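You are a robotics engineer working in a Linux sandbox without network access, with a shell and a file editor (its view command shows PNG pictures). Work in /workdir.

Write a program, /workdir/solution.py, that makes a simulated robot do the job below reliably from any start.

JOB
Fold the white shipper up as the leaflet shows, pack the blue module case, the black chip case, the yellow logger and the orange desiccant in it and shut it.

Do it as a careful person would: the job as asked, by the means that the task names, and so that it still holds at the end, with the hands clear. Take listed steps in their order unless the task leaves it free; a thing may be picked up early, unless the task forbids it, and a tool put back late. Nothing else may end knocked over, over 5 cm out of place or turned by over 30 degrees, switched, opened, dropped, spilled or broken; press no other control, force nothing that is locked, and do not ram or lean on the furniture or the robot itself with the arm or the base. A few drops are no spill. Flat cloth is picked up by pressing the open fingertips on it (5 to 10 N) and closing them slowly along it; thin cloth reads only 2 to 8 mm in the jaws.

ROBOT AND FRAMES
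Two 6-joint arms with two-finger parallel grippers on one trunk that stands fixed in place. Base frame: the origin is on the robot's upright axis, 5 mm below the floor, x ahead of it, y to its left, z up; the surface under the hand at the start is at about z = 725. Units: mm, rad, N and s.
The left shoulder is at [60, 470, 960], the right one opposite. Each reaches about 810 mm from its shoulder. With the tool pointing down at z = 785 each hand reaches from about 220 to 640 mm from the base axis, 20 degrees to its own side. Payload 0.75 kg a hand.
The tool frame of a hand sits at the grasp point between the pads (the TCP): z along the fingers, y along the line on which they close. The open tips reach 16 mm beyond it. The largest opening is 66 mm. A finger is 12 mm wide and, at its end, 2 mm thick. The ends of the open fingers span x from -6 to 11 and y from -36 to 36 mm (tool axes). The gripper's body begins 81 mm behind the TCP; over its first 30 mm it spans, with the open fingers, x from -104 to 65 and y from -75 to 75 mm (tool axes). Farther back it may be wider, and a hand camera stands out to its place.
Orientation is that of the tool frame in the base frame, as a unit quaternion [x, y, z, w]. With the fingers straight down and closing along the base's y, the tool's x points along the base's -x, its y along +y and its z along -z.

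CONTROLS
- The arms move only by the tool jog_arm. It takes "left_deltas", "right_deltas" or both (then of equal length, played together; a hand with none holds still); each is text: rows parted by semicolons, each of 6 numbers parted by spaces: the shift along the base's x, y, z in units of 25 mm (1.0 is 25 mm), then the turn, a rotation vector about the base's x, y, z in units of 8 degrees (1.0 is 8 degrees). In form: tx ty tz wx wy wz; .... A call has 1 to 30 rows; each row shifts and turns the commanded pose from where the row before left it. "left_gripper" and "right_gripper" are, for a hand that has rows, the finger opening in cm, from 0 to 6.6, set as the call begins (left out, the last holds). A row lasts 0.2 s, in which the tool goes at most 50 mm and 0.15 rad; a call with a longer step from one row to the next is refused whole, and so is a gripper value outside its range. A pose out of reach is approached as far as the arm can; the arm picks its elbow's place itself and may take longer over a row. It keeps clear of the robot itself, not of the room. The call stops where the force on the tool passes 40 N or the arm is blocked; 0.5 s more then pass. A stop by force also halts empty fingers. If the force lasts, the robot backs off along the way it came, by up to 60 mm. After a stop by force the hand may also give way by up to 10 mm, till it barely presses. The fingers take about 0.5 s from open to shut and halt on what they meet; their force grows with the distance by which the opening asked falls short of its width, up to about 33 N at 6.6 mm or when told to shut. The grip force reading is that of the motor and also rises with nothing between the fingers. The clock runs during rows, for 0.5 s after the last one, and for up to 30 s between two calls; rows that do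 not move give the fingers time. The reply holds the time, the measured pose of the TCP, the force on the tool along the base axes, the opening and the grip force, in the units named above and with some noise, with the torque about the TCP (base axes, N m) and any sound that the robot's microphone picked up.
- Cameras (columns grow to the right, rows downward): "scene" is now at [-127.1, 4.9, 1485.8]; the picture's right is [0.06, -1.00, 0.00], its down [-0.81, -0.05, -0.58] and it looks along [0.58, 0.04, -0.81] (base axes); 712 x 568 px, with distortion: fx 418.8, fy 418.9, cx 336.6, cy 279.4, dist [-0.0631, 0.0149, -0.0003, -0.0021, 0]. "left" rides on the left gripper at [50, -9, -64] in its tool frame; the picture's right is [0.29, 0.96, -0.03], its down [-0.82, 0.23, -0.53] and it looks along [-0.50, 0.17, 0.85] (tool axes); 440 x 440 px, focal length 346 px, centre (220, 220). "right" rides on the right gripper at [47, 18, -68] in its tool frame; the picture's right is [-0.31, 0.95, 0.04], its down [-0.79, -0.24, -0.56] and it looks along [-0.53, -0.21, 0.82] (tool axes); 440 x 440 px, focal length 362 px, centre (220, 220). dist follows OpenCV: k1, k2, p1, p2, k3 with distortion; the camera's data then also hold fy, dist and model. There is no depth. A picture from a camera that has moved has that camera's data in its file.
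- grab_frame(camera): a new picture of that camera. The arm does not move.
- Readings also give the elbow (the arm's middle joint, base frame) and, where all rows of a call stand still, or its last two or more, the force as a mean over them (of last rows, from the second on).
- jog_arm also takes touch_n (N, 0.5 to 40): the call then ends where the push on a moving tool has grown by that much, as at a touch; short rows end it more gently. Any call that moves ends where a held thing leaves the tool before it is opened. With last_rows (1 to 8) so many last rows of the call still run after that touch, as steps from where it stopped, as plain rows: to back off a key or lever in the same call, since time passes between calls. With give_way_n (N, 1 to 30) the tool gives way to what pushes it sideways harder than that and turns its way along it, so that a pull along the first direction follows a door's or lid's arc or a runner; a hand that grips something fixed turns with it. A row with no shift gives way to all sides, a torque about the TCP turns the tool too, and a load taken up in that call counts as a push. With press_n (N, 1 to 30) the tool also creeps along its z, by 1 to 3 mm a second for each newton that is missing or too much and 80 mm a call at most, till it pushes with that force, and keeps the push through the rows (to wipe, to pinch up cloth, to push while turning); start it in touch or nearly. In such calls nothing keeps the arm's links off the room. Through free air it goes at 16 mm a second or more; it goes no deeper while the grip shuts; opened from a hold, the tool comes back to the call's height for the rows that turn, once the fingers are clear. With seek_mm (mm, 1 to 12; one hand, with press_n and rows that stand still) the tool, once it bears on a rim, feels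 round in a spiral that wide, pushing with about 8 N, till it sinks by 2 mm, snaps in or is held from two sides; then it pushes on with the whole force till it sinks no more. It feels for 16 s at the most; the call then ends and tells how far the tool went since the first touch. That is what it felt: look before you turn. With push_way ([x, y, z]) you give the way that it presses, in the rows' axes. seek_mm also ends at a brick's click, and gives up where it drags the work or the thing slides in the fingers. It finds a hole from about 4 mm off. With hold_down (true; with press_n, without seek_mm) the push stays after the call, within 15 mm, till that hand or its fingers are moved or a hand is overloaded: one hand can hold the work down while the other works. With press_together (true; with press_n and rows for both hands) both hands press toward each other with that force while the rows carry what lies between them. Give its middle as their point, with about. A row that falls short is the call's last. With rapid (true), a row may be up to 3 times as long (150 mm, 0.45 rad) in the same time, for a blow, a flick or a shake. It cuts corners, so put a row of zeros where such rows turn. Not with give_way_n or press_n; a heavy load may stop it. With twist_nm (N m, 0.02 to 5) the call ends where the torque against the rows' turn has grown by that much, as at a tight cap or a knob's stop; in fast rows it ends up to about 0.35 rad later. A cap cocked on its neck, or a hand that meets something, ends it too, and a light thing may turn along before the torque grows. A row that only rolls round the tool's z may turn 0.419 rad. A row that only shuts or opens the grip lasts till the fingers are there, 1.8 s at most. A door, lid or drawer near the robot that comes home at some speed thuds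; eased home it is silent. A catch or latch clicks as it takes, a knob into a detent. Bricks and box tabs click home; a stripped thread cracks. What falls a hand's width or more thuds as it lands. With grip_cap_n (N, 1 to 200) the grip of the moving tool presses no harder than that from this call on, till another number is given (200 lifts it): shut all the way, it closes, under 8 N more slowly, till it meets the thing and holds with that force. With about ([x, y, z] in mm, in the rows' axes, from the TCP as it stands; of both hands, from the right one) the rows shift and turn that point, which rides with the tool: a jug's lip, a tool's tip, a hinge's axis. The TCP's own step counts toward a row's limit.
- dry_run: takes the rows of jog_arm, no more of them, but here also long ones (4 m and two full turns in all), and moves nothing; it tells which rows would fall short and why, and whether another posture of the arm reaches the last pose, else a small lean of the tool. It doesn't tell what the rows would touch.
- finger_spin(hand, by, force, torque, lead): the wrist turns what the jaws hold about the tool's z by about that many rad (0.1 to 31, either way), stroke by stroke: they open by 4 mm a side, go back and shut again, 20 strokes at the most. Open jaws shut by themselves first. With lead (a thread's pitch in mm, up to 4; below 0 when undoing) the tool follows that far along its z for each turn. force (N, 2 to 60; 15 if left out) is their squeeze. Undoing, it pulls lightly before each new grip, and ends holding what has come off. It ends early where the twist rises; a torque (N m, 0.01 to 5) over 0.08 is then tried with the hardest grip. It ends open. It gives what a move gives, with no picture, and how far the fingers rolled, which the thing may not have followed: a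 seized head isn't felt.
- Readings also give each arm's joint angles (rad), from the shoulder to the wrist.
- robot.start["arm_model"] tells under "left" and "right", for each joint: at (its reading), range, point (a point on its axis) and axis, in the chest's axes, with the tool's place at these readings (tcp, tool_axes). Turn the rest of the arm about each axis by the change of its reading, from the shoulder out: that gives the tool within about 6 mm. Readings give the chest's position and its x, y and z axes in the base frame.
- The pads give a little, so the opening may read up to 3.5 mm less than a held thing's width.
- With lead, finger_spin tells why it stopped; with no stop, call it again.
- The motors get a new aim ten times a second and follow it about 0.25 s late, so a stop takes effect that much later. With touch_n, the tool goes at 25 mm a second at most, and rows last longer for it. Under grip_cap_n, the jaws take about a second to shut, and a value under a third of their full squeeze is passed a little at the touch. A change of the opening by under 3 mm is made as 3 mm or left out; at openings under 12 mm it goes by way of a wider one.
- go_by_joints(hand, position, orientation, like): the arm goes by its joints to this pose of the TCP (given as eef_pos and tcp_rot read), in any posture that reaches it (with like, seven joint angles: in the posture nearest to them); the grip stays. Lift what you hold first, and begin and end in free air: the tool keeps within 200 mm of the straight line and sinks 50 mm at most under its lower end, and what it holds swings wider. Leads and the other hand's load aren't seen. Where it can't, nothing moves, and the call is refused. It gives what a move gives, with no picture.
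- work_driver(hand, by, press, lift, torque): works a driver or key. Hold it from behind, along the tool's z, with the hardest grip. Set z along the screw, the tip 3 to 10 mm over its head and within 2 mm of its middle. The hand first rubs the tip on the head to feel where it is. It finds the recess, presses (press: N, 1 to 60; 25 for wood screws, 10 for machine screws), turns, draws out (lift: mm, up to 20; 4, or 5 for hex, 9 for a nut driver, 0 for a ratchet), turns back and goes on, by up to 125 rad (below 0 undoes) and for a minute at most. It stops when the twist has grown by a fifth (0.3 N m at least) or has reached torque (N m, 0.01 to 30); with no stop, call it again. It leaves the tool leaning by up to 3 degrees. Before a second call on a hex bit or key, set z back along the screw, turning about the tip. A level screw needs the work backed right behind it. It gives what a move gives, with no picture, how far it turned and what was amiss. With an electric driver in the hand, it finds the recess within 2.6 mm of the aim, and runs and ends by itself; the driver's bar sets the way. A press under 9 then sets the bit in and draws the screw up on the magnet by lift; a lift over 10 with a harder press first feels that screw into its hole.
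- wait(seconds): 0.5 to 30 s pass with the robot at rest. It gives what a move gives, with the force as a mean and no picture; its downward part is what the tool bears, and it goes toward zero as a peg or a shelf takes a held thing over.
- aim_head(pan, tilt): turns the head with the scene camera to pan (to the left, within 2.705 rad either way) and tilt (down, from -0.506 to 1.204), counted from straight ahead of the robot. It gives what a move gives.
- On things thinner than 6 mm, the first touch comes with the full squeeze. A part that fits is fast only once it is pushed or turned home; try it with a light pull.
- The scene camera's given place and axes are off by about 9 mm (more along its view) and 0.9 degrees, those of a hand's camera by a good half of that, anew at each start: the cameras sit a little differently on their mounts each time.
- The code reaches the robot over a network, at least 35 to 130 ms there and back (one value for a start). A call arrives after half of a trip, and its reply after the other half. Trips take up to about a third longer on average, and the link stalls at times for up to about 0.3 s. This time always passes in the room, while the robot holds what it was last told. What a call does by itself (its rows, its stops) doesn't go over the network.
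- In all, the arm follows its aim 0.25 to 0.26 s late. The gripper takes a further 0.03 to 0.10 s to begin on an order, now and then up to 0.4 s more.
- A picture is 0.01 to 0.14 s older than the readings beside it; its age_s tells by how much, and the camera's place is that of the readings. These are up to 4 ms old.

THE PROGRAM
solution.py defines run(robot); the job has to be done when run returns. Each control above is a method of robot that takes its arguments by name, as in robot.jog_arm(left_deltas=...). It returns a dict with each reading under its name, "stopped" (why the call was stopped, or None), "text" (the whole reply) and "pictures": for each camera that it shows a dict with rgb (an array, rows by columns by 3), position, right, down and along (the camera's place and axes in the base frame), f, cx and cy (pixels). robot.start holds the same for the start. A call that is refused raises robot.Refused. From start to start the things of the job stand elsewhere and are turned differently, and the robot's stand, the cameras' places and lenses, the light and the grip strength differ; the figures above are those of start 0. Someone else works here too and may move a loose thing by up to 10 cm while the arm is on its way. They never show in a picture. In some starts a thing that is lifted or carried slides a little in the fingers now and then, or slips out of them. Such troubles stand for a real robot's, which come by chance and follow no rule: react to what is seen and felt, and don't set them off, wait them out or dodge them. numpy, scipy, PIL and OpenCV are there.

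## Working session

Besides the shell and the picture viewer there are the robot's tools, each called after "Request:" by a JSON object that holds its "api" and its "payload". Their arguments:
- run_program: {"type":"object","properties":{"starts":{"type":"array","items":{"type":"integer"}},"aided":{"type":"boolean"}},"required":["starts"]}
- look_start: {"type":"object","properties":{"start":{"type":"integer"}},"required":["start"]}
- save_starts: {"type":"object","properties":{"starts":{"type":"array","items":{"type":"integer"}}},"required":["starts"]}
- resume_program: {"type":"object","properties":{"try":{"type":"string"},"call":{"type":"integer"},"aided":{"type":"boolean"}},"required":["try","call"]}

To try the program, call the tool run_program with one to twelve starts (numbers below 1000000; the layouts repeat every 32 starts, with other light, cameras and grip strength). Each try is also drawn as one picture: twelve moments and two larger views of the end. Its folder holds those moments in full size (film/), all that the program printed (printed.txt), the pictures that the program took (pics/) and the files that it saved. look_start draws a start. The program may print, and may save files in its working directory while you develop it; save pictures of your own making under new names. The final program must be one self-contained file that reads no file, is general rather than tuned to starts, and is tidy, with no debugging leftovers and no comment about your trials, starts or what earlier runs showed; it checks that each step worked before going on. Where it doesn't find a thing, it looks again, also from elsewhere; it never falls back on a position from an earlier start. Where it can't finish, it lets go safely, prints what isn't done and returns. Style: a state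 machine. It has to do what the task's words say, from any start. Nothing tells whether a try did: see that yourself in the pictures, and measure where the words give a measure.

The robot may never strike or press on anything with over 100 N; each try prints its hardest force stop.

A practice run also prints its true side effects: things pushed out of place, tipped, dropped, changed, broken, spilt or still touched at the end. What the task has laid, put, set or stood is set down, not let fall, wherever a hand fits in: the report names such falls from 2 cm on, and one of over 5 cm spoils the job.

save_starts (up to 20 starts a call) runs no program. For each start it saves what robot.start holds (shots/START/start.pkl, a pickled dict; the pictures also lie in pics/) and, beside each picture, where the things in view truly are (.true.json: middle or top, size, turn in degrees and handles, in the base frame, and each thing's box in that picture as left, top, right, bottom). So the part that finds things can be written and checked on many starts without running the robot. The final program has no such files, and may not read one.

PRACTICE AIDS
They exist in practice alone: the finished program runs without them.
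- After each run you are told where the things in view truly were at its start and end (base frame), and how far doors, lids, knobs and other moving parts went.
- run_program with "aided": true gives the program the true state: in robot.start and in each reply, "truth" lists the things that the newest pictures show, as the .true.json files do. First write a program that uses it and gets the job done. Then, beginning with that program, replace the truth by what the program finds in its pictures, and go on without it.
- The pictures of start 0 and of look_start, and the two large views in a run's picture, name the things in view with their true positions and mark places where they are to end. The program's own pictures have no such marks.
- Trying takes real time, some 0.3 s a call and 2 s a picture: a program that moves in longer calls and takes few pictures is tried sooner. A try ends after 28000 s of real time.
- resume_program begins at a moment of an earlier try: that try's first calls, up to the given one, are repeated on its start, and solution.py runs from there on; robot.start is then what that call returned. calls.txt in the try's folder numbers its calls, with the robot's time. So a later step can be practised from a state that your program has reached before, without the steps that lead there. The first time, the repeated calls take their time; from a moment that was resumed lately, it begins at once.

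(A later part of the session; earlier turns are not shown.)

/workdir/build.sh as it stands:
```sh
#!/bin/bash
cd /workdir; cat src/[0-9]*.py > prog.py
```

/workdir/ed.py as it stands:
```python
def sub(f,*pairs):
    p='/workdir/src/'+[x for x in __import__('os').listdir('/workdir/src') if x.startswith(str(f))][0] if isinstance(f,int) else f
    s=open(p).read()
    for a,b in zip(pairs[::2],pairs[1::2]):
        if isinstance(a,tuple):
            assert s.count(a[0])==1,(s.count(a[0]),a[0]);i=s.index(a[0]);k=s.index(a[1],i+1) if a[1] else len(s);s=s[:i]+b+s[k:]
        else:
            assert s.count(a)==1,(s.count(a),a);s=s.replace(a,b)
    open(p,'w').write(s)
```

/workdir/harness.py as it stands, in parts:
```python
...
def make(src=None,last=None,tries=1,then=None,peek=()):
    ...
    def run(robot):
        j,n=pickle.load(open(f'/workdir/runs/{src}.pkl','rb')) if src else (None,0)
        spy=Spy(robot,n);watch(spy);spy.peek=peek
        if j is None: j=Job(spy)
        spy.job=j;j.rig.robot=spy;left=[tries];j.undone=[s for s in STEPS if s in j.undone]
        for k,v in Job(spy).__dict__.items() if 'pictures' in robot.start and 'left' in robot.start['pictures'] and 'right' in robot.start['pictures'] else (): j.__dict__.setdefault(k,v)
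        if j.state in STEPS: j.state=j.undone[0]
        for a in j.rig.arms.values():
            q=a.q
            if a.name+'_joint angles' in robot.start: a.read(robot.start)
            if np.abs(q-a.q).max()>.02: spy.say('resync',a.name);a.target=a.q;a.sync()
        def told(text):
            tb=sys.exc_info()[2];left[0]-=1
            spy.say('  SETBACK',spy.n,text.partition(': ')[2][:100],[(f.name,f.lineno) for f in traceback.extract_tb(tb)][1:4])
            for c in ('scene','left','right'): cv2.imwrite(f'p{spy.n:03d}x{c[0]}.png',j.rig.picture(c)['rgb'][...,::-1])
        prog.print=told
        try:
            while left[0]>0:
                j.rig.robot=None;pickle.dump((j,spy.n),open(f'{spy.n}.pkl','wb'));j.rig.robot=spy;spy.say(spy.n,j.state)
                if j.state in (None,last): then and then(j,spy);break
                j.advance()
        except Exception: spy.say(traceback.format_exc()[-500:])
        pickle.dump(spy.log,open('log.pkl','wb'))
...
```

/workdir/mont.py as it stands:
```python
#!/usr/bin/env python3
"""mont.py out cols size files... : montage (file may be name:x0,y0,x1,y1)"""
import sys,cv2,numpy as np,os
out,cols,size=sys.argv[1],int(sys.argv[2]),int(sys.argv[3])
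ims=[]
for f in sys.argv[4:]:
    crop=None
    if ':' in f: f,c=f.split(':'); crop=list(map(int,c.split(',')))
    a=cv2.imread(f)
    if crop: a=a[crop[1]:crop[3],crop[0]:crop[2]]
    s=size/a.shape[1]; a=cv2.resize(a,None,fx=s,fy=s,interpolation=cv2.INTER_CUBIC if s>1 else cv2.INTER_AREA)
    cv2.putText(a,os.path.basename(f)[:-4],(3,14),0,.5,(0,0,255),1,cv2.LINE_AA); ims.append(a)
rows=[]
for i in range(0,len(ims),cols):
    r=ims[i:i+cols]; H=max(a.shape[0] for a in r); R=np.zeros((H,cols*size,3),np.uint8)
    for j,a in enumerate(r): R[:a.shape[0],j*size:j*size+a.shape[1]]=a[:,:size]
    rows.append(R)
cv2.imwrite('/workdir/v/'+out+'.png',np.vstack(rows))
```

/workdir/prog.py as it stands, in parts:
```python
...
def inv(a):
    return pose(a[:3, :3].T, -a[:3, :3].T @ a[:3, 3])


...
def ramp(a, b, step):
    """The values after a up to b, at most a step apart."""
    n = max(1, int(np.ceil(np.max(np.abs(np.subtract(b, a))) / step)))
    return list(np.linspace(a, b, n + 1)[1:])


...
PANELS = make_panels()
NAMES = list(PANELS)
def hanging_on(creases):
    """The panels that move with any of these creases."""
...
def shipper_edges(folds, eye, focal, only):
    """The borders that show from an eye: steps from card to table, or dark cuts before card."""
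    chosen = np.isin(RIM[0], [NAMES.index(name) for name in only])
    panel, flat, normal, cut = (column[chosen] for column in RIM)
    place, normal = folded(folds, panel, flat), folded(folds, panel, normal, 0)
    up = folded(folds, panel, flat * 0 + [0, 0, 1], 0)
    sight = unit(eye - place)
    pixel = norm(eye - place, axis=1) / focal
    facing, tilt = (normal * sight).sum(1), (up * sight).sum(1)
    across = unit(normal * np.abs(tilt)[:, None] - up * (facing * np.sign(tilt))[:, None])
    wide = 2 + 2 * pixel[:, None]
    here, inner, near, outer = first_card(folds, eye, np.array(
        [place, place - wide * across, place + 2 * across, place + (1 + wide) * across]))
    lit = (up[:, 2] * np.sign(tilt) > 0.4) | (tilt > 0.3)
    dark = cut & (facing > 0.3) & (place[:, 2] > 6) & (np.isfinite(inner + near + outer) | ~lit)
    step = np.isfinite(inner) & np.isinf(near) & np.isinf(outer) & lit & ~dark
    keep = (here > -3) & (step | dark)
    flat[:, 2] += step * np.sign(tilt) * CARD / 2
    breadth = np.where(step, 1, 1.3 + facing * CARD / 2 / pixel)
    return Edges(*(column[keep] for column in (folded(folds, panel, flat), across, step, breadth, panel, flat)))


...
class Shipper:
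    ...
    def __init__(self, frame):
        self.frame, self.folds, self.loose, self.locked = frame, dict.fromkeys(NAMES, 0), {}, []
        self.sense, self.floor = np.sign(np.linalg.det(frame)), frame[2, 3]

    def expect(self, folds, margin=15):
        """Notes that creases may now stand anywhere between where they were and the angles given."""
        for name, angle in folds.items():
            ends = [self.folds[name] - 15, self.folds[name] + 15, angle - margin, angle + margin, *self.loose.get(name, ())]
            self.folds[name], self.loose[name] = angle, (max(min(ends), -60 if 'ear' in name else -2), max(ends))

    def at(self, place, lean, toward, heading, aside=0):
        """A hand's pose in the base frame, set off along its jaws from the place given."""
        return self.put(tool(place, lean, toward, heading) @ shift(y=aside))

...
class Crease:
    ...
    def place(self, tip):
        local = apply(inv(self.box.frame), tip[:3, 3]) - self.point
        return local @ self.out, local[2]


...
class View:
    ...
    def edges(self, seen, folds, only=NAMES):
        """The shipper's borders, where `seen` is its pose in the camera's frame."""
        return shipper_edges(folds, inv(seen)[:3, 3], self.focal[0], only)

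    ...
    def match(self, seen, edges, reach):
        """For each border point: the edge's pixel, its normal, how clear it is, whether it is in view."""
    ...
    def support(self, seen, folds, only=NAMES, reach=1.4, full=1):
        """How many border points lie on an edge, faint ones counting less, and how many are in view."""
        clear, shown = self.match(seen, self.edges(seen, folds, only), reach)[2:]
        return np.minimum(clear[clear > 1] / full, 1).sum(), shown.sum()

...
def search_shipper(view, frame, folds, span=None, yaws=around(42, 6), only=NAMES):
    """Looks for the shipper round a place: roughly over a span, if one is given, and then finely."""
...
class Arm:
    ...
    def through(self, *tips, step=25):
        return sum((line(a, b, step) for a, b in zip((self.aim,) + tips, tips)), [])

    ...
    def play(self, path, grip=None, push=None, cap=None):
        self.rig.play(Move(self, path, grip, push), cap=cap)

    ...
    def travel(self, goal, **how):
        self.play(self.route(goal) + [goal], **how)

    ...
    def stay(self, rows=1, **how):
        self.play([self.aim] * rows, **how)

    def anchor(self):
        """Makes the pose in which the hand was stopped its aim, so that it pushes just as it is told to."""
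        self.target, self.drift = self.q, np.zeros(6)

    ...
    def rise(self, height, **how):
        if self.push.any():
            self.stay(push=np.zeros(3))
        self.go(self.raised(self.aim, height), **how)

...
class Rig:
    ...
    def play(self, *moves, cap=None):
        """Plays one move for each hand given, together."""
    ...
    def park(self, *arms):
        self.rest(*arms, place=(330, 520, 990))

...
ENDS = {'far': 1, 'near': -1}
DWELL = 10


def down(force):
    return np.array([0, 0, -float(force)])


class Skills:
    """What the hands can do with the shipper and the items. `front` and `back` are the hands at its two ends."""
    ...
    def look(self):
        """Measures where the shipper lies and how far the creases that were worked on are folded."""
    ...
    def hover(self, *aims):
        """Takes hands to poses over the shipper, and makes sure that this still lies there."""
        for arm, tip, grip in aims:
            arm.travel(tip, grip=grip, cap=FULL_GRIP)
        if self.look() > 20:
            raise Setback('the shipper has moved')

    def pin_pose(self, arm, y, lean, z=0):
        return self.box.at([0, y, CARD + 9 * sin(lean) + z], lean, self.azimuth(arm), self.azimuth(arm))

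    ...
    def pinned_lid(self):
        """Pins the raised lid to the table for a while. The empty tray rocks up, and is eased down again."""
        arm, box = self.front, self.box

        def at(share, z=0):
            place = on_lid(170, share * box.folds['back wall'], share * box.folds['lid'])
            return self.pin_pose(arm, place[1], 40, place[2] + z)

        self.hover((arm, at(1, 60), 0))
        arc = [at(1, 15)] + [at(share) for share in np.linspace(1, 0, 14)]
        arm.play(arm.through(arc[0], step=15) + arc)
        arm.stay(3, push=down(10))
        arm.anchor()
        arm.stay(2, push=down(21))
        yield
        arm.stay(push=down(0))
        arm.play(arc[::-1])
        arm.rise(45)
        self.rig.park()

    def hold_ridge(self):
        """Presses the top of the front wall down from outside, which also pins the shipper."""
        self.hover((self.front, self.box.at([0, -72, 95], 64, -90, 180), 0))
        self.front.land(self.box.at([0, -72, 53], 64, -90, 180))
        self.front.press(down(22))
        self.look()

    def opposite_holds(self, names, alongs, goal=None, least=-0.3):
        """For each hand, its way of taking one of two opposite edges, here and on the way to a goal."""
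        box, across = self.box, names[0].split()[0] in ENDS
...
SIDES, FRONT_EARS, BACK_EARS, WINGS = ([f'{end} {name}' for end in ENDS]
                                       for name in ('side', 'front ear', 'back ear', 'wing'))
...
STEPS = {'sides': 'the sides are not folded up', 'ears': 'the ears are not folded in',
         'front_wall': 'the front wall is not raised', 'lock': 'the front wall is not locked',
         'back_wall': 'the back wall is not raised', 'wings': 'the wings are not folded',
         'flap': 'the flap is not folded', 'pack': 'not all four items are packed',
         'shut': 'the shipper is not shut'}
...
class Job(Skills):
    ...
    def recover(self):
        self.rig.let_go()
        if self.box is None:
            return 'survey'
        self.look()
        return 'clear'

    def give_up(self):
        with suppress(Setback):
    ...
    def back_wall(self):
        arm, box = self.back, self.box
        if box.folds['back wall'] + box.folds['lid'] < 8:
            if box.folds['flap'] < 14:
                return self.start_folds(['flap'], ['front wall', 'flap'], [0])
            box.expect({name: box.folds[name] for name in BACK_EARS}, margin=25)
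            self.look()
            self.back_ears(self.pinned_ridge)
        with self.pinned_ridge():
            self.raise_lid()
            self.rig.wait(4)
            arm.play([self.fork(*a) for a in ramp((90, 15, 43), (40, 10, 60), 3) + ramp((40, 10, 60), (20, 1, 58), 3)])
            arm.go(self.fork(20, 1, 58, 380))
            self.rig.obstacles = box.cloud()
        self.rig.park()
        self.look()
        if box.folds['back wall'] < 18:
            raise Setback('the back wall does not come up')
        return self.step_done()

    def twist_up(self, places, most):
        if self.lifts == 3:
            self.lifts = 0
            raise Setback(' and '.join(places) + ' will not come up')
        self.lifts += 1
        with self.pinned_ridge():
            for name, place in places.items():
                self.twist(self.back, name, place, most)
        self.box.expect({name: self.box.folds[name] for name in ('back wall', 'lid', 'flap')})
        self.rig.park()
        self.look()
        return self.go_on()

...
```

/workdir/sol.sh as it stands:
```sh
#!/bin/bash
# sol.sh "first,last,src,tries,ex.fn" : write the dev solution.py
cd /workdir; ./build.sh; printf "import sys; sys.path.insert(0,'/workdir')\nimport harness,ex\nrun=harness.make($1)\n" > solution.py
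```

```bash
cd /workdir; R=runs/120_start91; ./mont.py a 4 330 $R/p396k.png $R/p422k.png $R/p437k.png $R/p449.png $R/p457k.png $R/p477k.png $R/p483.png $R/p506.png
```

```text
(no output)
```

View /workdir/v/a.png

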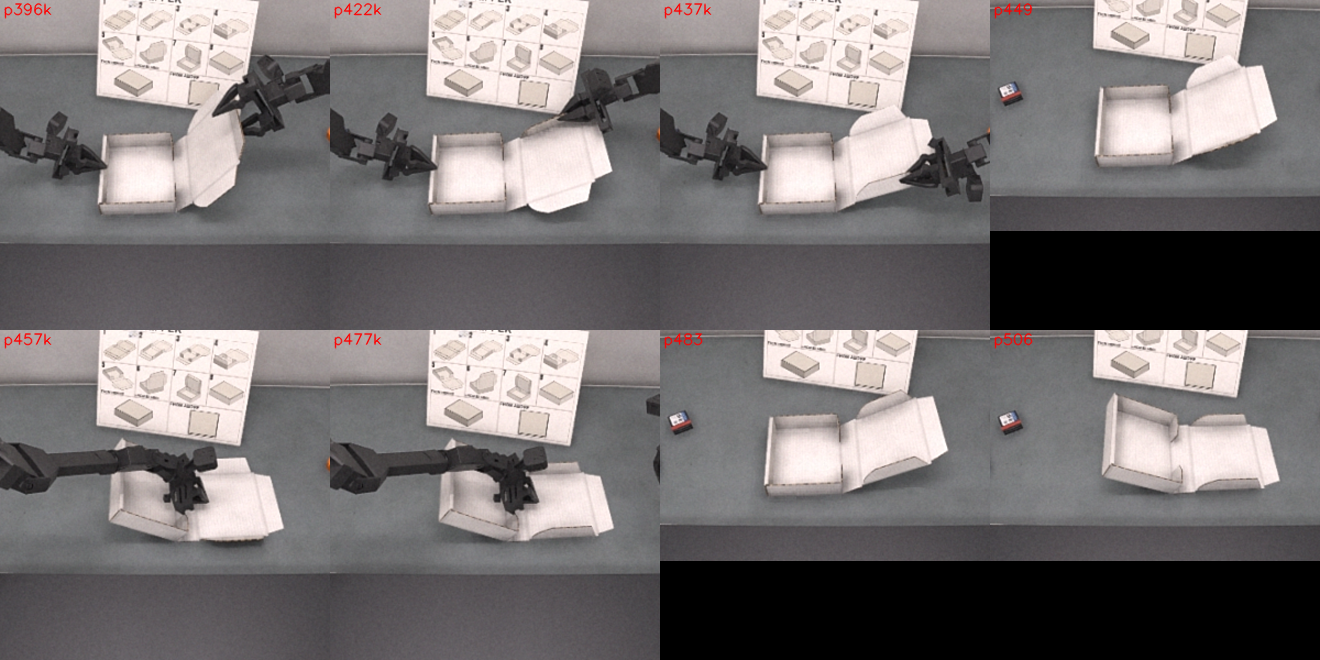

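```bash
cd /workdir; export OMP_NUM_THREADS=1 OPENBLAS_NUM_THREADS=1; cat lk.py | cut -c1-260; cat ev.py | cut -c1-260; grep -n "def support" -A16 src/3_vision.py;  grep -n "def hides" -A10 src/3_vision.py; grep -n "^def fit_shipper" -A26 src/3_vision.py
```

```text
#!/usr/bin/env python3
"""lk.py run call [name] : overlay of true-fold edges on a look; score curve of one fold"""
import sys,pickle,glob
sys.path.insert(0,'/workdir')
from prog import *
np.set_printoptions(precision=2,suppress=True,linewidth=190)
d=sorted(glob.glob('/workdir/runs/'+sys.argv[1]+'*'))[0]
v,box,T,t,bias=pickle.load(open(f'{d}/look{int(sys.argv[2]):03d}.pkl','rb'))
folds={**box.folds,**T};frame=search_shipper(v,box.frame,folds);seen=inv(v.camera)@frame
e=v.edges(seen,folds);found,normal,good,shown=v.match(seen,e,1.4);u=v.pixels(apply(seen,[0,40,20])).astype(int);o=u-[125,85];K=5
im=cv2.resize(v.rgb[o[1]:o[1]+165,o[0]:o[0]+250,::-1],None,fx=K,fy=K,interpolation=cv2.INTER_CUBIC)
for p,g,s,st in zip(v.pixels(apply(seen,e.place)),good,shown,e.step):
    if s: cv2.circle(im,tuple(((p-o+.5)*K).astype(int)),1,((0,255,0) if st else (255,128,0)) if g>1 else (0,0,255),-1)
cv2.imwrite('/workdir/v/a.png',im)
print('loose',{n:(round(box.folds[n]),T.get(n)) for n in box.loose})
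for name in sys.argv[3:]:
    print(name,*[f'{a}:%d/%d'%v.support(seen,{**folds,name:a},[name],1.0) for a in range(-60,111,10)])
#!/usr/bin/env python3
"""ev.py globs : re-run look() on saved looks; print those whose folds differ from the truth"""
import sys,pickle,glob,os,types
os.environ['OMP_NUM_THREADS']=os.environ['OPENBLAS_NUM_THREADS']='1'
sys.path.insert(0,'/workdir')
from prog import *
from multiprocessing import Pool
def one(f):
    v,box,T,t,bias=pickle.load(open(f,'rb'));loose=set(box.loose)
    P=float(os.environ.get('P',0));r=np.random.default_rng(len(f)+int(f[-7:-4])).uniform(-1,1,3);box.frame=box.frame@pose(rz(r[2]*min(P/140,.5)),[*r[:2]*P,0])
    j=Skills.__new__(Skills);j.box=box;j.rig=types.SimpleNamespace(scene=lambda:v);j.items={};j.packed=[]
    try: box.loose=box.loose if isinstance(box.loose,dict) else {n:(max(-60 if 'ear' in n else -2,box.folds[n]-(15 if 'side' in n and box.folds[n]>75 else 95)),box.folds[n]+15) for n in box.loose};j.look();s='%.2f'%np.divide(*v.support(inv(v.camera)@box.frame,
    except Setback as e: s=str(e)
    e=norm(box.frame[:2,3]-t['centre'][:2]-bias) if t else 0
    bad=[f"{''.join(w[0] for w in n.split())}={box.folds[n]:.0f}/{T[n]:.0f}" for n in NAMES if n in loose and n in T and abs(box.folds[n]-T[n])>7 and not v.hides(box.frame,box.folds,n) and n not in ('wall top','inner wall')]
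    y=(deg(np.arctan2(box.frame[1,0],box.frame[0,0]))-t['yaw']+90)%180-90 if t else 0
    return f"{f[14:-4].replace('_start','/').replace('look','')} {s} e={e:.0f},{y:.0f} {' '.join(bad)}" if bad or e>3.5 or abs(y)>1.7 or len(s)>4 else ''
with Pool(os.cpu_count()) as p: R=[r for r in p.map(one,sorted(sum((glob.glob(f'/workdir/runs/{g}*/look*.pkl') for g in sys.argv[1:]),[]))) if r is not None]
print(*filter(None,R),len(R),sep=' | ')
85:    def support(self, seen, folds, only=NAMES, reach=1.4, full=1):
86-        """How many border points lie on an edge, faint ones counting less, and how many are in view."""
87-        clear, shown = self.match(seen, self.edges(seen, folds, only), reach)[2:]
88-        return np.minimum(clear[clear > 1] / full, 1).sum(), shown.sum()
89-
90-    def hides(self, frame, folds, name):
91-        """Whether the robot covers most of a panel."""
92-        border = folded(folds, *(column[RIM[0] == NAMES.index(name)] for column in RIM[:2]))
93-        return self.free[self.cells(self.pixels(apply(inv(self.camera) @ frame, border)))].mean() < 0.5
94-
95-    def from_above(self, image, middle, span, height, scale):
96-        """An image of this view, laid out on a level plane: rows along x, columns along y."""
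97-        x, y = np.meshgrid(*[np.arange(m - s, m + s, scale) for m, s in zip(middle, span)], indexing='ij')
98-        at = self.pixels(apply(inv(self.camera), np.stack([x, y, x * 0 + height], -1))).astype(np.float32)
99-        return cv2.remap(image, at[..., 0], at[..., 1], cv2.INTER_LINEAR)
100-
101-
90:    def hides(self, frame, folds, name):
91-        """Whether the robot covers most of a panel."""
92-        border = folded(folds, *(column[RIM[0] == NAMES.index(name)] for column in RIM[:2]))
93-        return self.free[self.cells(self.pixels(apply(inv(self.camera) @ frame, border)))].mean() < 0.5
94-
95-    def from_above(self, image, middle, span, height, scale):
96-        """An image of this view, laid out on a level plane: rows along x, columns along y."""
97-        x, y = np.meshgrid(*[np.arange(m - s, m + s, scale) for m, s in zip(middle, span)], indexing='ij')
98-        at = self.pixels(apply(inv(self.camera), np.stack([x, y, x * 0 + height], -1))).astype(np.float32)
99-        return cv2.remap(image, at[..., 0], at[..., 1], cv2.INTER_LINEAR)
100-
122:def fit_shipper(view, frame, folds, loose=(), only=NAMES):
123-    """Refines the shipper's place on the table and the angles of the loose creases."""
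124-    def state(x):
125-        angles = {name: folds[name] + 5 * d for name, d in zip(loose, x[3:])}
126-        return frame @ pose(rz(0.04 * x[2]), [8 * x[0], 8 * x[1], 0]), {**folds, **angles}
127-
128-    def seen(x):
129-        placed, angles = state(x)
130-        return inv(view.camera) @ placed, angles
131-
132-    x = np.zeros(3 + len(loose))
133-    for reach in (2, 1.4) if loose else (4, 2, 1.4):
134-        distances = view.misfit(seen(x)[0], view.edges(*seen(x), only), reach)
135-        x = solve(lambda x: distances(*seen(x)), x, reach / 3)
136-    return state(x)
137-
138-
139-def search_shipper(view, frame, folds, span=None, yaws=around(42, 6), only=NAMES):
140-    """Looks for the shipper round a place: roughly over a span, if one is given, and then finely."""
141-    seen = inv(view.camera) @ frame
142-    if span:
143-        seen = view.best(seen @ slides(around(span[0], 14), around(span[1], 14), yaws),
144-                         view.edges(seen, folds, only), 14)
145-    seen = view.best(seen @ slides(around(16, 4), around(16, 4), around(6, 1)), view.edges(seen, folds, only), 5)
146-    return fit_shipper(view, view.camera @ seen, folds, only=only)[0]
147-
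148-
```

```bash
cd /workdir; export OMP_NUM_THREADS=1 OPENBLAS_NUM_THREADS=1; ./lk.py 120 483 "near wing" | cut -c1-900
```

```text
loose {'far wing': (88, None), 'near wing': (88, None)}
near wing -60:0/30 -50:0/30 -40:0/30 -30:0/30 -20:0/30 -10:0/30 0:0/30 10:0/30 20:1/30 30:1/30 40:2/30 50:11/30 60:9/29 70:1/29 80:1/29 90:11/27 100:20/27 110:3/25
```

View /workdir/v/a.png

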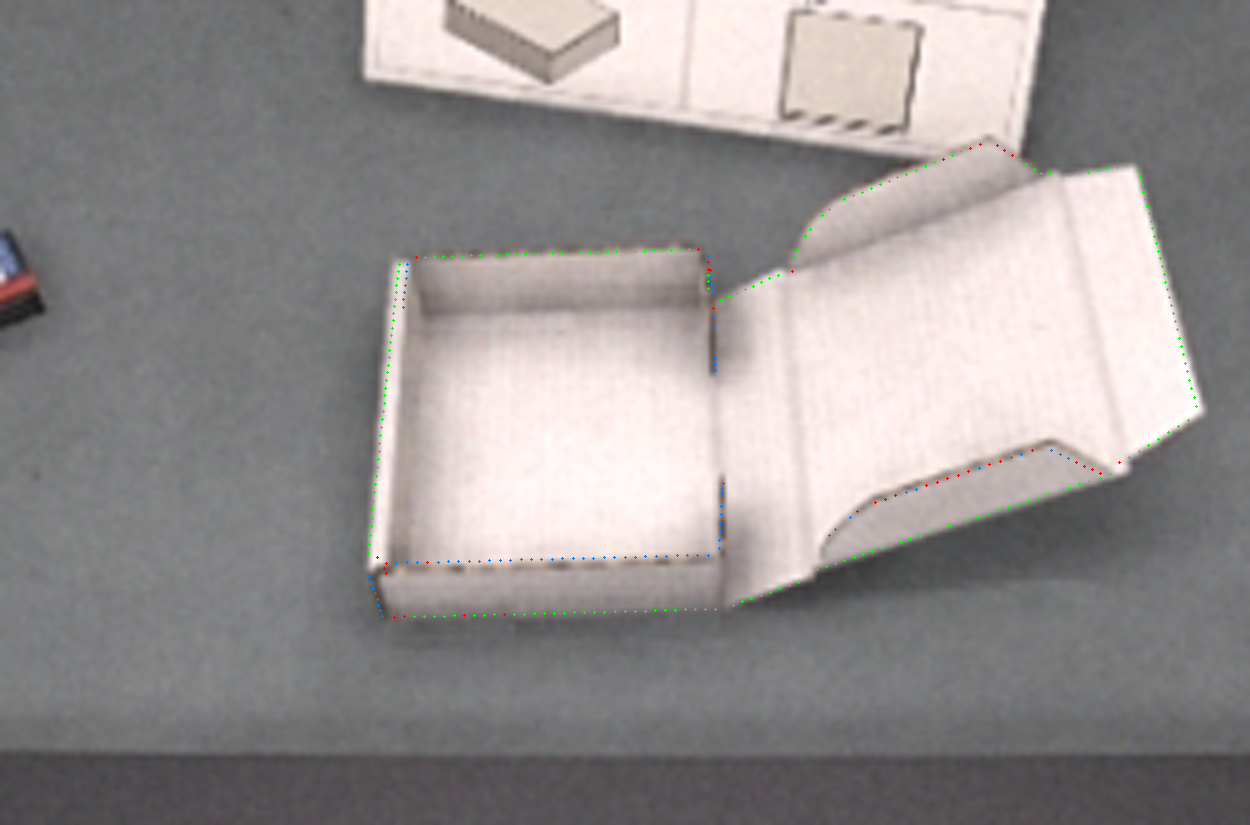

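```bash
cd /workdir; export OMP_NUM_THREADS=1 OPENBLAS_NUM_THREADS=1; grep -n "def match" -A30 src/3_vision.py; cat > t2.py <<'E'
import pickle
from prog import *
v,box,T,t,bias=pickle.load(open('runs/120_start91/look483.pkl','rb'))
steady=[n for n in NAMES if n not in hanging_on(box.loose)]
frame=search_shipper(v,box.frame,box.folds,None,only=steady);seen=inv(v.camera)@frame
print(box.loose)
for only in (['near wing'],['lid']): print(*[f'{a}:%.0f/%d'%v.support(seen,{**box.folds,'near wing':a},only,1.2,4) for a in range(46,108,4)])
for a in (54,96): print(v.match(seen,v.edges(seen,{**box.folds,'near wing':a},['near wing']),1.2)[2].round(0))
E
python3 t2.py
```

```text
57:    def match(self, seen, edges, reach):
58-        """For each border point: the edge's pixel, its normal, how clear it is, whether it is in view."""
59-        at = self.pixels(apply(seen, edges.place))
60-        normal = unit(self.pixels(apply(seen, edges.place + edges.across)) - at)
61-        offsets = np.arange(-reach, reach + 0.01, 0.2)
62-        gray = []
63-        for side in (-1, 0, 1):
64-            p = at[:, None] + (offsets + side * edges.breadth[:, None])[..., None] * normal[:, None]
65-            gray.append(map_coordinates(self.gray, [p[..., 1], p[..., 0]], order=3, prefilter=False))
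66-        inner, middle, outer = gray
67-        groove = (inner + outer) / 2 - middle - 0.3 * np.abs(inner - outer)
68-        strength = np.where(edges.step[:, None], inner - outer, np.maximum(groove, 0.4 * (outer - inner)))
69-        peak = (strength * (1 - 0.3 * (offsets / max(reach, 5)) ** 2)).argmax(1)
70-        found = at + offsets[peak][:, None] * normal
71-        shown = self.free[self.cells(at)] & self.free[self.cells(found)]
72-        clear = strength.max(1) / (middle.max(1) + 1) / np.where(edges.step, 0.07, 0.035)
73-        return found, normal, clear * (shown & (peak > 0) & (peak < len(offsets) - 1)), shown
74-
75-    def misfit(self, seen, edges, reach):
76-        """A function of `seen` and the folds: the borders' distances from the edges found near them."""
77-        found, normal, clear, _ = self.match(seen, edges, reach)
78-        good = clear > 1
79-
80-        def distances(other, folds=None):
81-            place = edges.place if folds is None else folded(folds, edges.panel, edges.flat)
82-            return ((self.pixels(apply(other, place[good])) - found[good]) * normal[good]).sum(1)
83-        return distances
84-
85-    def support(self, seen, folds, only=NAMES, reach=1.4, full=1):
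86-        """How many border points lie on an edge, faint ones counting less, and how many are in view."""
87-        clear, shown = self.match(seen, self.edges(seen, folds, only), reach)[2:]
{'far wing': (np.float64(33.69479236641158), 103.2), 'near wing': (np.float64(35.762700305435075), 103.2)}
46:6/30 50:15/30 54:30/30 58:29/29 62:7/29 66:3/29 70:1/29 74:0/29 78:0/29 82:1/29 86:13/27 90:9/27 94:16/27 98:17/27 102:11/27 106:2/27
46:3/4 50:5/6 54:32/33 58:32/33 62:32/33 66:32/33 70:32/33 74:32/33 78:32/33 82:32/33 86:32/33 90:32/33 94:32/33 98:32/33 102:32/33 106:32/33
[5. 5. 5. 5. 5. 5. 5. 5. 5. 5. 5. 6. 5. 5. 5. 6. 6. 6. 6. 5. 6. 6. 6. 6.
 6. 6. 6. 6. 6. 5.]
[0. 0. 0. 0. 0. 0. 4. 3. 3. 3. 3. 3. 3. 3. 3. 4. 4. 3. 4. 3. 3. 3. 4. 3.
 3. 3. 3.]
```

```bash
cd /workdir; export OMP_NUM_THREADS=1 OPENBLAS_NUM_THREADS=1; nproc; time ./ev.py 111 116 117 119 120 > ev0.txt; python3 - <<'E'
from ed import sub
sub(2,"""    dark = cut & (facing > 0.3) & (place[:, 2] > 6) & (np.isfinite(inner + near + outer) | ~lit)
""","""    apart = np.isfinite(inner) | np.isinf(outer)
    dark = cut & (facing > 0.3) & (place[:, 2] > 6) & (np.isfinite(inner + near + outer) | ~lit & apart)
""")
E
./build.sh; ./ev.py 111 116 117 119 120 > ev1.txt; for f in ev0 ev1; do tr '|' '\n' < $f.txt | grep -c .;  tr '|' '\n' < $f.txt | grep "=.*=\|should" | tr '\n' '|' | cut -c1-1200; echo; done
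```

```text
1
0

0
multiprocessing.pool.RemoteTraceback: 
"""
Traceback (most recent call last):
  File "/workdir/./ev.py", line 12, in one
    try: box.loose=box.loose if isinstance(box.loose,dict) else {n:(max(-60 if 'ear' in n else -2,box.folds[n]-(15 if 'side' in n and box.folds[n]>75 else 95)),box.folds[n]+15) for n in box.loose};j.look();s='%.2f'%np.divide(*v.support(inv(v.camera)@box.frame,box.folds))
                                                                                                                                                                                                     ~~~~~~^^
  File "/workdir/prog.py", line 1141, in look
    if angle and name not in box.locked} | box.loose
                             ^^^^^^^^^^
AttributeError: 'Shipper' object has no attribute 'locked'
"""

The above exception was the direct cause of the following exception:

Traceback (most recent call last):
  File "/workdir/./ev.py", line 18, in <module>
    with Pool(os.cpu_count()) as p: R=[r for r in p.map(one,sorted(sum((glob.glob(f'/workdir/runs/{g}*/look*.pkl') for g in sys.argv[1:]),[]))) if r is not None]
                                                  ~~~~~^^^^^^^^^^^^^^^^^^^^^^^^^^^^^^^^^^^^^^^^^^^^^^^^^^^^^^^^^^^^^^^^^^^^^^^^^^^^^^^^^^^^^^^^
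AttributeError: 'Shipper' object has no attribute 'locked'

real	0m1.215s
user	0m1.021s
sys	0m0.137s
multiprocessing.pool.RemoteTraceback: 
"""
Traceback (most recent call last):
  File "/workdir/./ev.py", line 12, in one
    try: box.loose=box.loose if isinstance(box.loose,dict) else {n:(max(-60 if 'ear' in n else -2,box.folds[n]-(15 if 'side' in n and box.folds[n]>75 else 95)),box.folds[n]+15) for n in box.loose};j.look();s='%.2f'%np.divide(*v.support(inv(v.camera)@box.frame,box.folds))
                                                                                                                                                                                                     ~~~~~~^^
  File "/workdir/prog.py", line 1142, in look
    if angle and name not in box.locked} | box.loose
                             ^^^^^^^^^^
AttributeError: 'Shipper' object has no attribute 'locked'
"""

The above exception was the direct cause of the following exception:

Traceback (most recent call last):
  File "/workdir/./ev.py", line 18, in <module>
    with Pool(os.cpu_count()) as p: R=[r for r in p.map(one,sorted(sum((glob.glob(f'/workdir/runs/{g}*/look*.pkl') for g in sys.argv[1:]),[]))) if r is not None]
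                                                  ~~~~~^^^^^^^^^^^^^^^^^^^^^^^^^^^^^^^^^^^^^^^^^^^^^^^^^^^^^^^^^^^^^^^^^^^^^^^^^^^^^^^^^^^^^^^^
AttributeError: 'Shipper' object has no attribute 'locked'
```

```bash
cd /workdir; export OMP_NUM_THREADS=1 OPENBLAS_NUM_THREADS=1; sed -i "s/;loose=set(box.loose)$/;loose=set(box.loose);box.__dict__.setdefault('locked',list(LOCKED) if box.folds['inner wall']==90 and 'inner wall' not in loose else [])/" ev.py; ./ev.py 111 116 117 119 120 > ev1.txt 2>&1; sed -i 's/ | ~lit & apart)/ | ~lit)/' prog.py; ./ev.py 111 116 117 119 120 > ev0.txt 2>&1; ./build.sh; for f in ev0 ev1; do tr '|' '\n' < $f.txt | grep -c .;  tr '|' '\n' < $f.txt | grep "=.*=\|should" | sed 's/ 0\.[0-9]* e=[-0-9,]*//' | tr '\n' '|' | cut -c1-1200; echo; done
```

```text
35
111/17/149 ffe=95/78 | 111/18/359 fw=87/52 | 111/22/410 l=11/-2 | 111/4/185 nfe=-31/-41 nbe=-32/-41 | 111/4/266 fbe=99/-40 | 116/32/156 nfe=77/85 | 116/33/138 nfe=-33/-40 | 116/33/160 ffe=96/86 | 116/38/507 l=15/-2 | 116/42/442 l=5/-2 | 116/49/383 nw=62/87 | 116/49/423 the shipper does not look as it should e=50,1  | 116/49/440 the shipper does not look as it should e=50,1  | 117/32/401 f=24/33 | 117/32/488 l=7/-2 | 117/33/434 nw=97/90 | 117/33/522 l=13/-2 | 117/42/320 fw=54/26 | 117/49/155 ffe=-14/-36 | 117/50/362 fw=54/31 | 117/61/469 l=10/-2 | 119/91/250 fbe=98/87 | 120/91/506 the shipper does not look as it should e=11,-2  |

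37
111/17/149 ffe=95/78 | 111/18/359 fw=87/52 | 111/22/410 l=13/-2 | 111/4/185 nfe=-31/-41 nbe=-32/-41 | 111/4/266 fbe=89/-40 | 116/32/156 nfe=77/85 | 116/33/138 nfe=-33/-40 | 116/33/160 ffe=96/86 | 116/38/408 f=32/39 | 116/38/507 l=15/-2 | 116/42/442 l=5/-2 | 116/49/374 f=94/14 nw=59/87 | 116/49/383 nw=59/87 | 116/49/423 the shipper does not look as it should e=50,1  | 116/49/440 the shipper does not look as it should e=50,1  | 117/32/401 f=24/33 | 117/32/488 l=7/-2 | 117/33/434 nw=97/90 | 117/33/522 l=13/-2 | 117/42/320 fw=54/26 | 117/49/155 ffe=-14/-36 | 117/49/434 l=11/-2 | 117/50/362 fw=54/31 | 117/61/469 l=10/-2 | 120/91/506 the shipper does not look as it should e=11,-2  |
```

```bash
cd /workdir; export OMP_NUM_THREADS=1 OPENBLAS_NUM_THREADS=1; cat > t2.py <<'E'
import pickle,sys,types
from prog import *
for f,n in (('120_start91/look483','near wing'),('116_start49/look383','near wing'),('111_start18/look359','far wing'),('111_start4/look266','far back ear')):
    v,box,T,t,bias=pickle.load(open(f'runs/{f}.pkl','rb'));box.__dict__.setdefault('locked',[])
    steady=[n for n in NAMES if n not in hanging_on(box.loose)]
    frame=search_shipper(v,box.frame,box.folds,None,only=steady);seen=inv(v.camera)@frame
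    print(f,np.round(box.loose[n]),*[f'{a:.0f}:%.0f/%d'%v.support(seen,{**box.folds,n:a},[n,PANELS[n].parent],1.2,4) for a in np.linspace(*box.loose[n],16)])
    j=Skills.__new__(Skills);j.box=box;j.rig=types.SimpleNamespace(scene=lambda:v);j.look();print(box.folds[n])
E
python3 t2.py; ./mont.py a 3 440 runs/116_start49/p383.png runs/111_start18/p359.png runs/111_start4/p266.png
```

```text
120_start91/look483 [ 36. 103.] 36:4/33 40:6/34 45:9/34 49:16/36 54:62/63 58:32/33 63:32/33 67:32/52 72:32/56 76:33/58 81:33/60 85:39/58 90:42/59 94:48/59 99:49/59 103:36/59
53.7600339201193
116_start49/look383 [ 47. 116.] 47:2/35 52:7/36 57:22/42 61:24/34 66:24/34 70:24/34 75:24/52 80:24/54 84:24/55 89:24/55 93:24/56 98:24/56 103:24/56 107:24/56 112:24/56 116:47/85
116.17483177713557Traceback (most recent call last):
  File "/workdir/t2.py", line 7, in <module>
    print(f,np.round(box.loose[n]),*[f'{a:.0f}:%.0f/%d'%v.support(seen,{**box.folds,n:a},[n,PANELS[n].parent],1.2,4) for a in np.linspace(*box.loose[n],16)])
                     ~~~~~~~~~^^^
KeyError: 'far wing'
```

View /workdir/v/a.png

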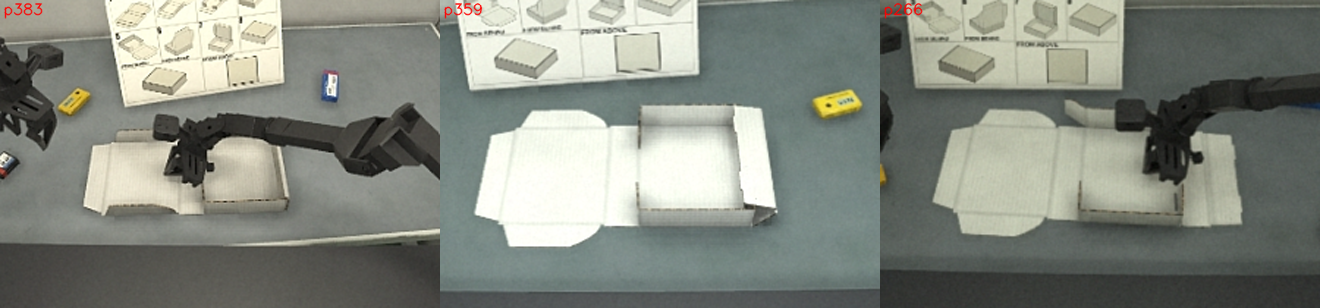

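```bash
cd /workdir; export OMP_NUM_THREADS=1 OPENBLAS_NUM_THREADS=1; python3 - <<'E'
from ed import sub
sub(2,"""np.isinf(outer) & lit & ~dark
""","""np.isinf(outer) & lit & ~dark & (np.abs(tilt) > 0.06)
""")
sub(6,("        self.hover((arm, at(1, 60), 0))","    def hold_ridge"),'''        self.hover((arm, at(1, 60), 0))
        box.rocked = True
        arm.play(arm.through(at(1, 15), step=15) + [at(share) for share in np.linspace(1, 0, 14)])
        arm.stay(3, push=down(10))
        arm.anchor()
        arm.stay(2, push=down(21))
        yield
        arm.rise(25)
        self.level()

    def level(self):
        """Presses the bottom down next to the back wall, so that the shipper rests on it and not on its lid."""
        arm = self.front
        arm.travel(self.pin_pose(arm, 62, 0, 110), grip=0)
        arm.play(arm.through(self.pin_pose(arm, 58, 0, 35)) + [self.pin_pose(arm, 50 + z / 5, 0, z) for z in ramp(35, 3, 2.5)])
        arm.rise(90)
        self.box.rocked = False
        self.box.doubt(LID)
        self.rig.park()

''',"""The empty tray rocks up, and is eased down again.""","""The empty tray rocks up meanwhile.""",
"DWELL = 10\n","DWELL = 10\nLID = 'back wall', 'lid', 'flap'\n")
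sub(2,"""        self.sense, self.floor = np.sign(np.linalg.det(frame)), frame[2, 3]
""","""        self.sense, self.floor, self.rocked = np.sign(np.linalg.det(frame)), frame[2, 3], False
""","""    def at(self, place, lean, toward, heading, aside=0):""","""    def doubt(self, names, margin=15):
        self.expect({name: self.folds[name] for name in names}, margin)

    def at(self, place, lean, toward, heading, aside=0):""","-60 if 'ear' in name else -2","-60 if 'ear' in name else -2 - self.folds['back wall'] / 2")
sub(7,"box.expect({name: box.folds[name] for name in BACK_EARS}, margin=25)","box.doubt(BACK_EARS, margin=25)",
"self.box.expect({name: self.box.folds[name] for name in ('back wall', 'lid', 'flap')})","self.box.doubt(LID)",
"""            return 'survey'
        self.look()
""","""            return 'survey'
        if self.box.rocked:
            self.level()
        self.look()
""")
sub('harness.py',"        if j.state in STEPS","        j.box and j.box.__dict__.setdefault('rocked',False)\n        if j.state in STEPS")
E
./build.sh; python3 t2.py 2>&1 | sed -n 2p; ./ev.py 111 116 117 119 120 > ev1.txt 2>&1;for f in ev1; do tr '|' '\n' < $f.txt | grep -c .;  tr '|' '\n' < $f.txt | grep "=.*=\|should" | sed 's/ 0\.[0-9]* e=[-0-9,]*//' | tr '\n' '|' | cut -c1-1200; echo; done; ./sol.sh "'120_start91/449',None,1,None,('scene','twist','level','back wall','lid','far wing','near wing','flap')"; python3 mock.py 1 2 3 10 | cut -c1-200
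```

```text
96.77185147061884
38
111/17/149 ffe=95/78 | 111/18/359 fw=87/52 | 111/22/410 l=13/-2 | 111/4/185 nfe=-31/-41 nbe=-32/-41 | 111/4/266 fbe=89/-40 | 116/32/156 nfe=77/85 | 116/33/138 nfe=-33/-40 | 116/33/160 ffe=96/86 | 116/38/392 nw=58/67 | 116/38/408 f=32/39 | 116/38/507 l=15/-2 | 116/42/367 nw=67/58 | 116/42/442 l=5/-2 | 116/49/383 nw=116/87 | 116/49/423 the shipper does not look as it should e=50,1  | 116/49/440 the shipper does not look as it should e=50,1  | 117/32/401 f=24/33 | 117/32/488 l=7/-2 | 117/33/434 nw=97/90 | 117/33/522 l=13/-2 | 117/42/320 fw=54/26 | 117/49/155 ffe=-14/-36 | 117/49/434 l=11/-2 | 117/50/362 fw=54/31 | 117/61/469 l=10/-2 | 120/91/506 the shipper does not look as it should e=11,-2  |

1 419,-57
2 419,-57 blu yel
3 419,-57 yel ora
10 419,57
```

Request:
{"api": "resume_program", "payload": {"try": "120_start91", "call": 449, "aided": true}}

```text
start 91: the program ran to its end; ended at 1293 s after 125 calls; force stops 0; side effects: none; picture: runs/121_start91/film.png
truly, at the start (base frame, mm): white shipper middle [399.0, 141.0, 720.0], turned 143.0 degrees; blue module case middle [477.0, 390.0, 727.0], turned 20.0 degrees; white shipper inside top [398.0, 139.0, 722.0], turned 143.0 degrees; black chip case middle [350.0, 388.0, 727.0], turned -94.0 degrees; yellow logger middle [456.0, -342.0, 728.0], turned -169.0 degrees; orange desiccant middle [302.0, -281.0, 729.0], turned -94.0 degrees; white shipper lid middle [270.0, -33.0, 720.0], turned to -0.0 degrees (shut 90.0, open 0.0); white shipper left lid wing middle [361.0, -105.0, 720.0], turned to 0.0 degrees (shut 90.0, open 0.0); white shipper lid flap middle [209.0, -115.0, 720.0], turned to 0.0 degrees (shut 90.0, open 0.0); white shipper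 back wall middle [333.0, 52.0, 720.0], turned to -0.0 degrees (shut 90.0, open 0.0); white shipper left back ear middle [434.0, -23.0, 720.0], turned to 0.0 degrees (shut 90.0, open 0.0); white shipper right back ear middle [232.0, 127.0, 720.0], turned to 0.0 degrees (shut 90.0, open 0.0); white shipper inner wall middle [499.0, 274.0, 720.0], turned to -0.0 degrees (shut 90.0, open 0.0); white shipper wall top middle [483.0, 252.0, 720.0], turned to -0.0 degrees (shut 90.0, open 0.0); white shipper front wall middle [466.0, 230.0, 720.0], turned to -0.0 degrees (shut 90.0, open 0.0); white shipper right front ear middle [366.0, 306.0, 720.0], turned to -0.0 degrees (shut 90.0, open 0.0)
truly, at the end (base frame, mm): white shipper middle [386.0, 1.0, 720.0], turned 179.0 degrees; blue module case middle [419.0, 33.0, 730.0], turned -1.0 degrees; white shipper inside top [386.0, 0.0, 722.0], turned 179.0 degrees; black chip case middle [342.0, -28.0, 730.0], turned 178.0 degrees; yellow logger middle [429.0, -454.0, 728.0], turned -177.0 degrees; orange desiccant middle [328.0, 35.0, 732.0], turned -125.0 degrees; white shipper left back ear middle [459.0, -85.0, 745.0], turned to 86.8 degrees (shut 90.0, open 0.0); white shipper left side middle [488.0, -1.0, 745.0], turned to 89.3 degrees (shut 90.0, open 0.0); white shipper back wall middle [384.0, -106.0, 733.0], turned to 30.6 degrees (shut 90.0, open 0.0); white shipper wall top middle [388.0, 85.0, 769.0], turned to 89.3 degrees (shut 90.0, open 0.0); white shipper inner wall middle [388.0, 81.0, 745.0], turned to 89.9 degrees (shut 90.0, open 0.0); white shipper front wall middle [388.0, 88.0, 745.0], turned to 89.4 degrees (shut 90.0, open 0.0); white shipper right back ear middle [310.0, -82.0, 745.0], turned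 to 86.9 degrees (shut 90.0, open 0.0); white shipper right side middle [285.0, 4.0, 745.0], turned to 89.4 degrees (shut 90.0, open 0.0); white shipper left lid wing middle [480.0, -198.0, 799.0], turned to 88.0 degrees (shut 90.0, open 0.0); white shipper lid middle [382.0, -201.0, 781.0], turned to -5.0 degrees (shut 90.0, open 0.0)
truly, parts that move: white shipper lid turns from 90 (shut) to 0 (open) degrees: -0 at the start, -16.3 to 12.6 on the way, -5 at the end; white shipper left lid wing turns from 90 (shut) to 0 (open) degrees: 0 at the start, 0 to 147.7 on the way, 88 at the end; white shipper lid flap turns from 90 (shut) to 0 (open) degrees: 0 at the start, -16.5 to 119.5 on the way, 59.4 at the end; white shipper back wall turns from 90 (shut) to 0 (open) degrees: -0 at the start, -0.2 to 90.5 on the way, 30.6 at the end; white shipper left back ear turns from 90 (shut) to 0 (open) degrees: 0 at the start, 0 to 87.4 on the way, 86.8 at the end; white shipper right back ear turns from 90 (shut) to 0 (open) degrees: 0 at the start, 0 to 87.6 on the way, 86.9 at the end; white shipper inner wall turns from 90 (shut) to 0 (open) degrees: -0 at the start, -0 to 96 on the way, 89.9 at the end; white shipper wall top turns from 90 (shut) to 0 (open) degrees: -0 at the start, -0 to 90.6 on the way, 89.3 at the end
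```

```bash
cd /workdir; ls runs | tail -1; cat runs/121*/out.txt | tr '\n' ';' | sed 's/  */ /g' | cut -c1-2500
```

```text
121_start91
449 wings; pk 475 33 -5 88 89 -; pk 477 33 -5 88 - 1; pk 480 - - - - 1; look 481 bw=29 l=-1 f=3/1 fw=85 nw=97;481 flap; pk 491 33 -5 - - 1; pk 493 - -5 88 89 1; pk 495 - -6 88 89 4; pk 497 21 -4 88 89 119; pk 500 - -5 88 89 60; pk 502 - -5 88 89 59; pk 504 - -5 88 89 59; look 509 bw=27 l=-1 f=59/59;509 flap;509 clear;509 square; look 520 ns=94 nw=97/89;520 pack; item 524 blue [419. 490.] err [11.8 -2.2] -1 [-0.8 2.1]; item 550 black [539. 429.] err [10.5 -3.9] -1 [-2. 6.]; !! 568 ['stopped in row 5 (right hand): the held thing left the tool; the commanded pose is now the measured one']; SETBACK 571 the yellow logger is not in the jaws [('pack', 1849), ('transfer', 1458)];
```

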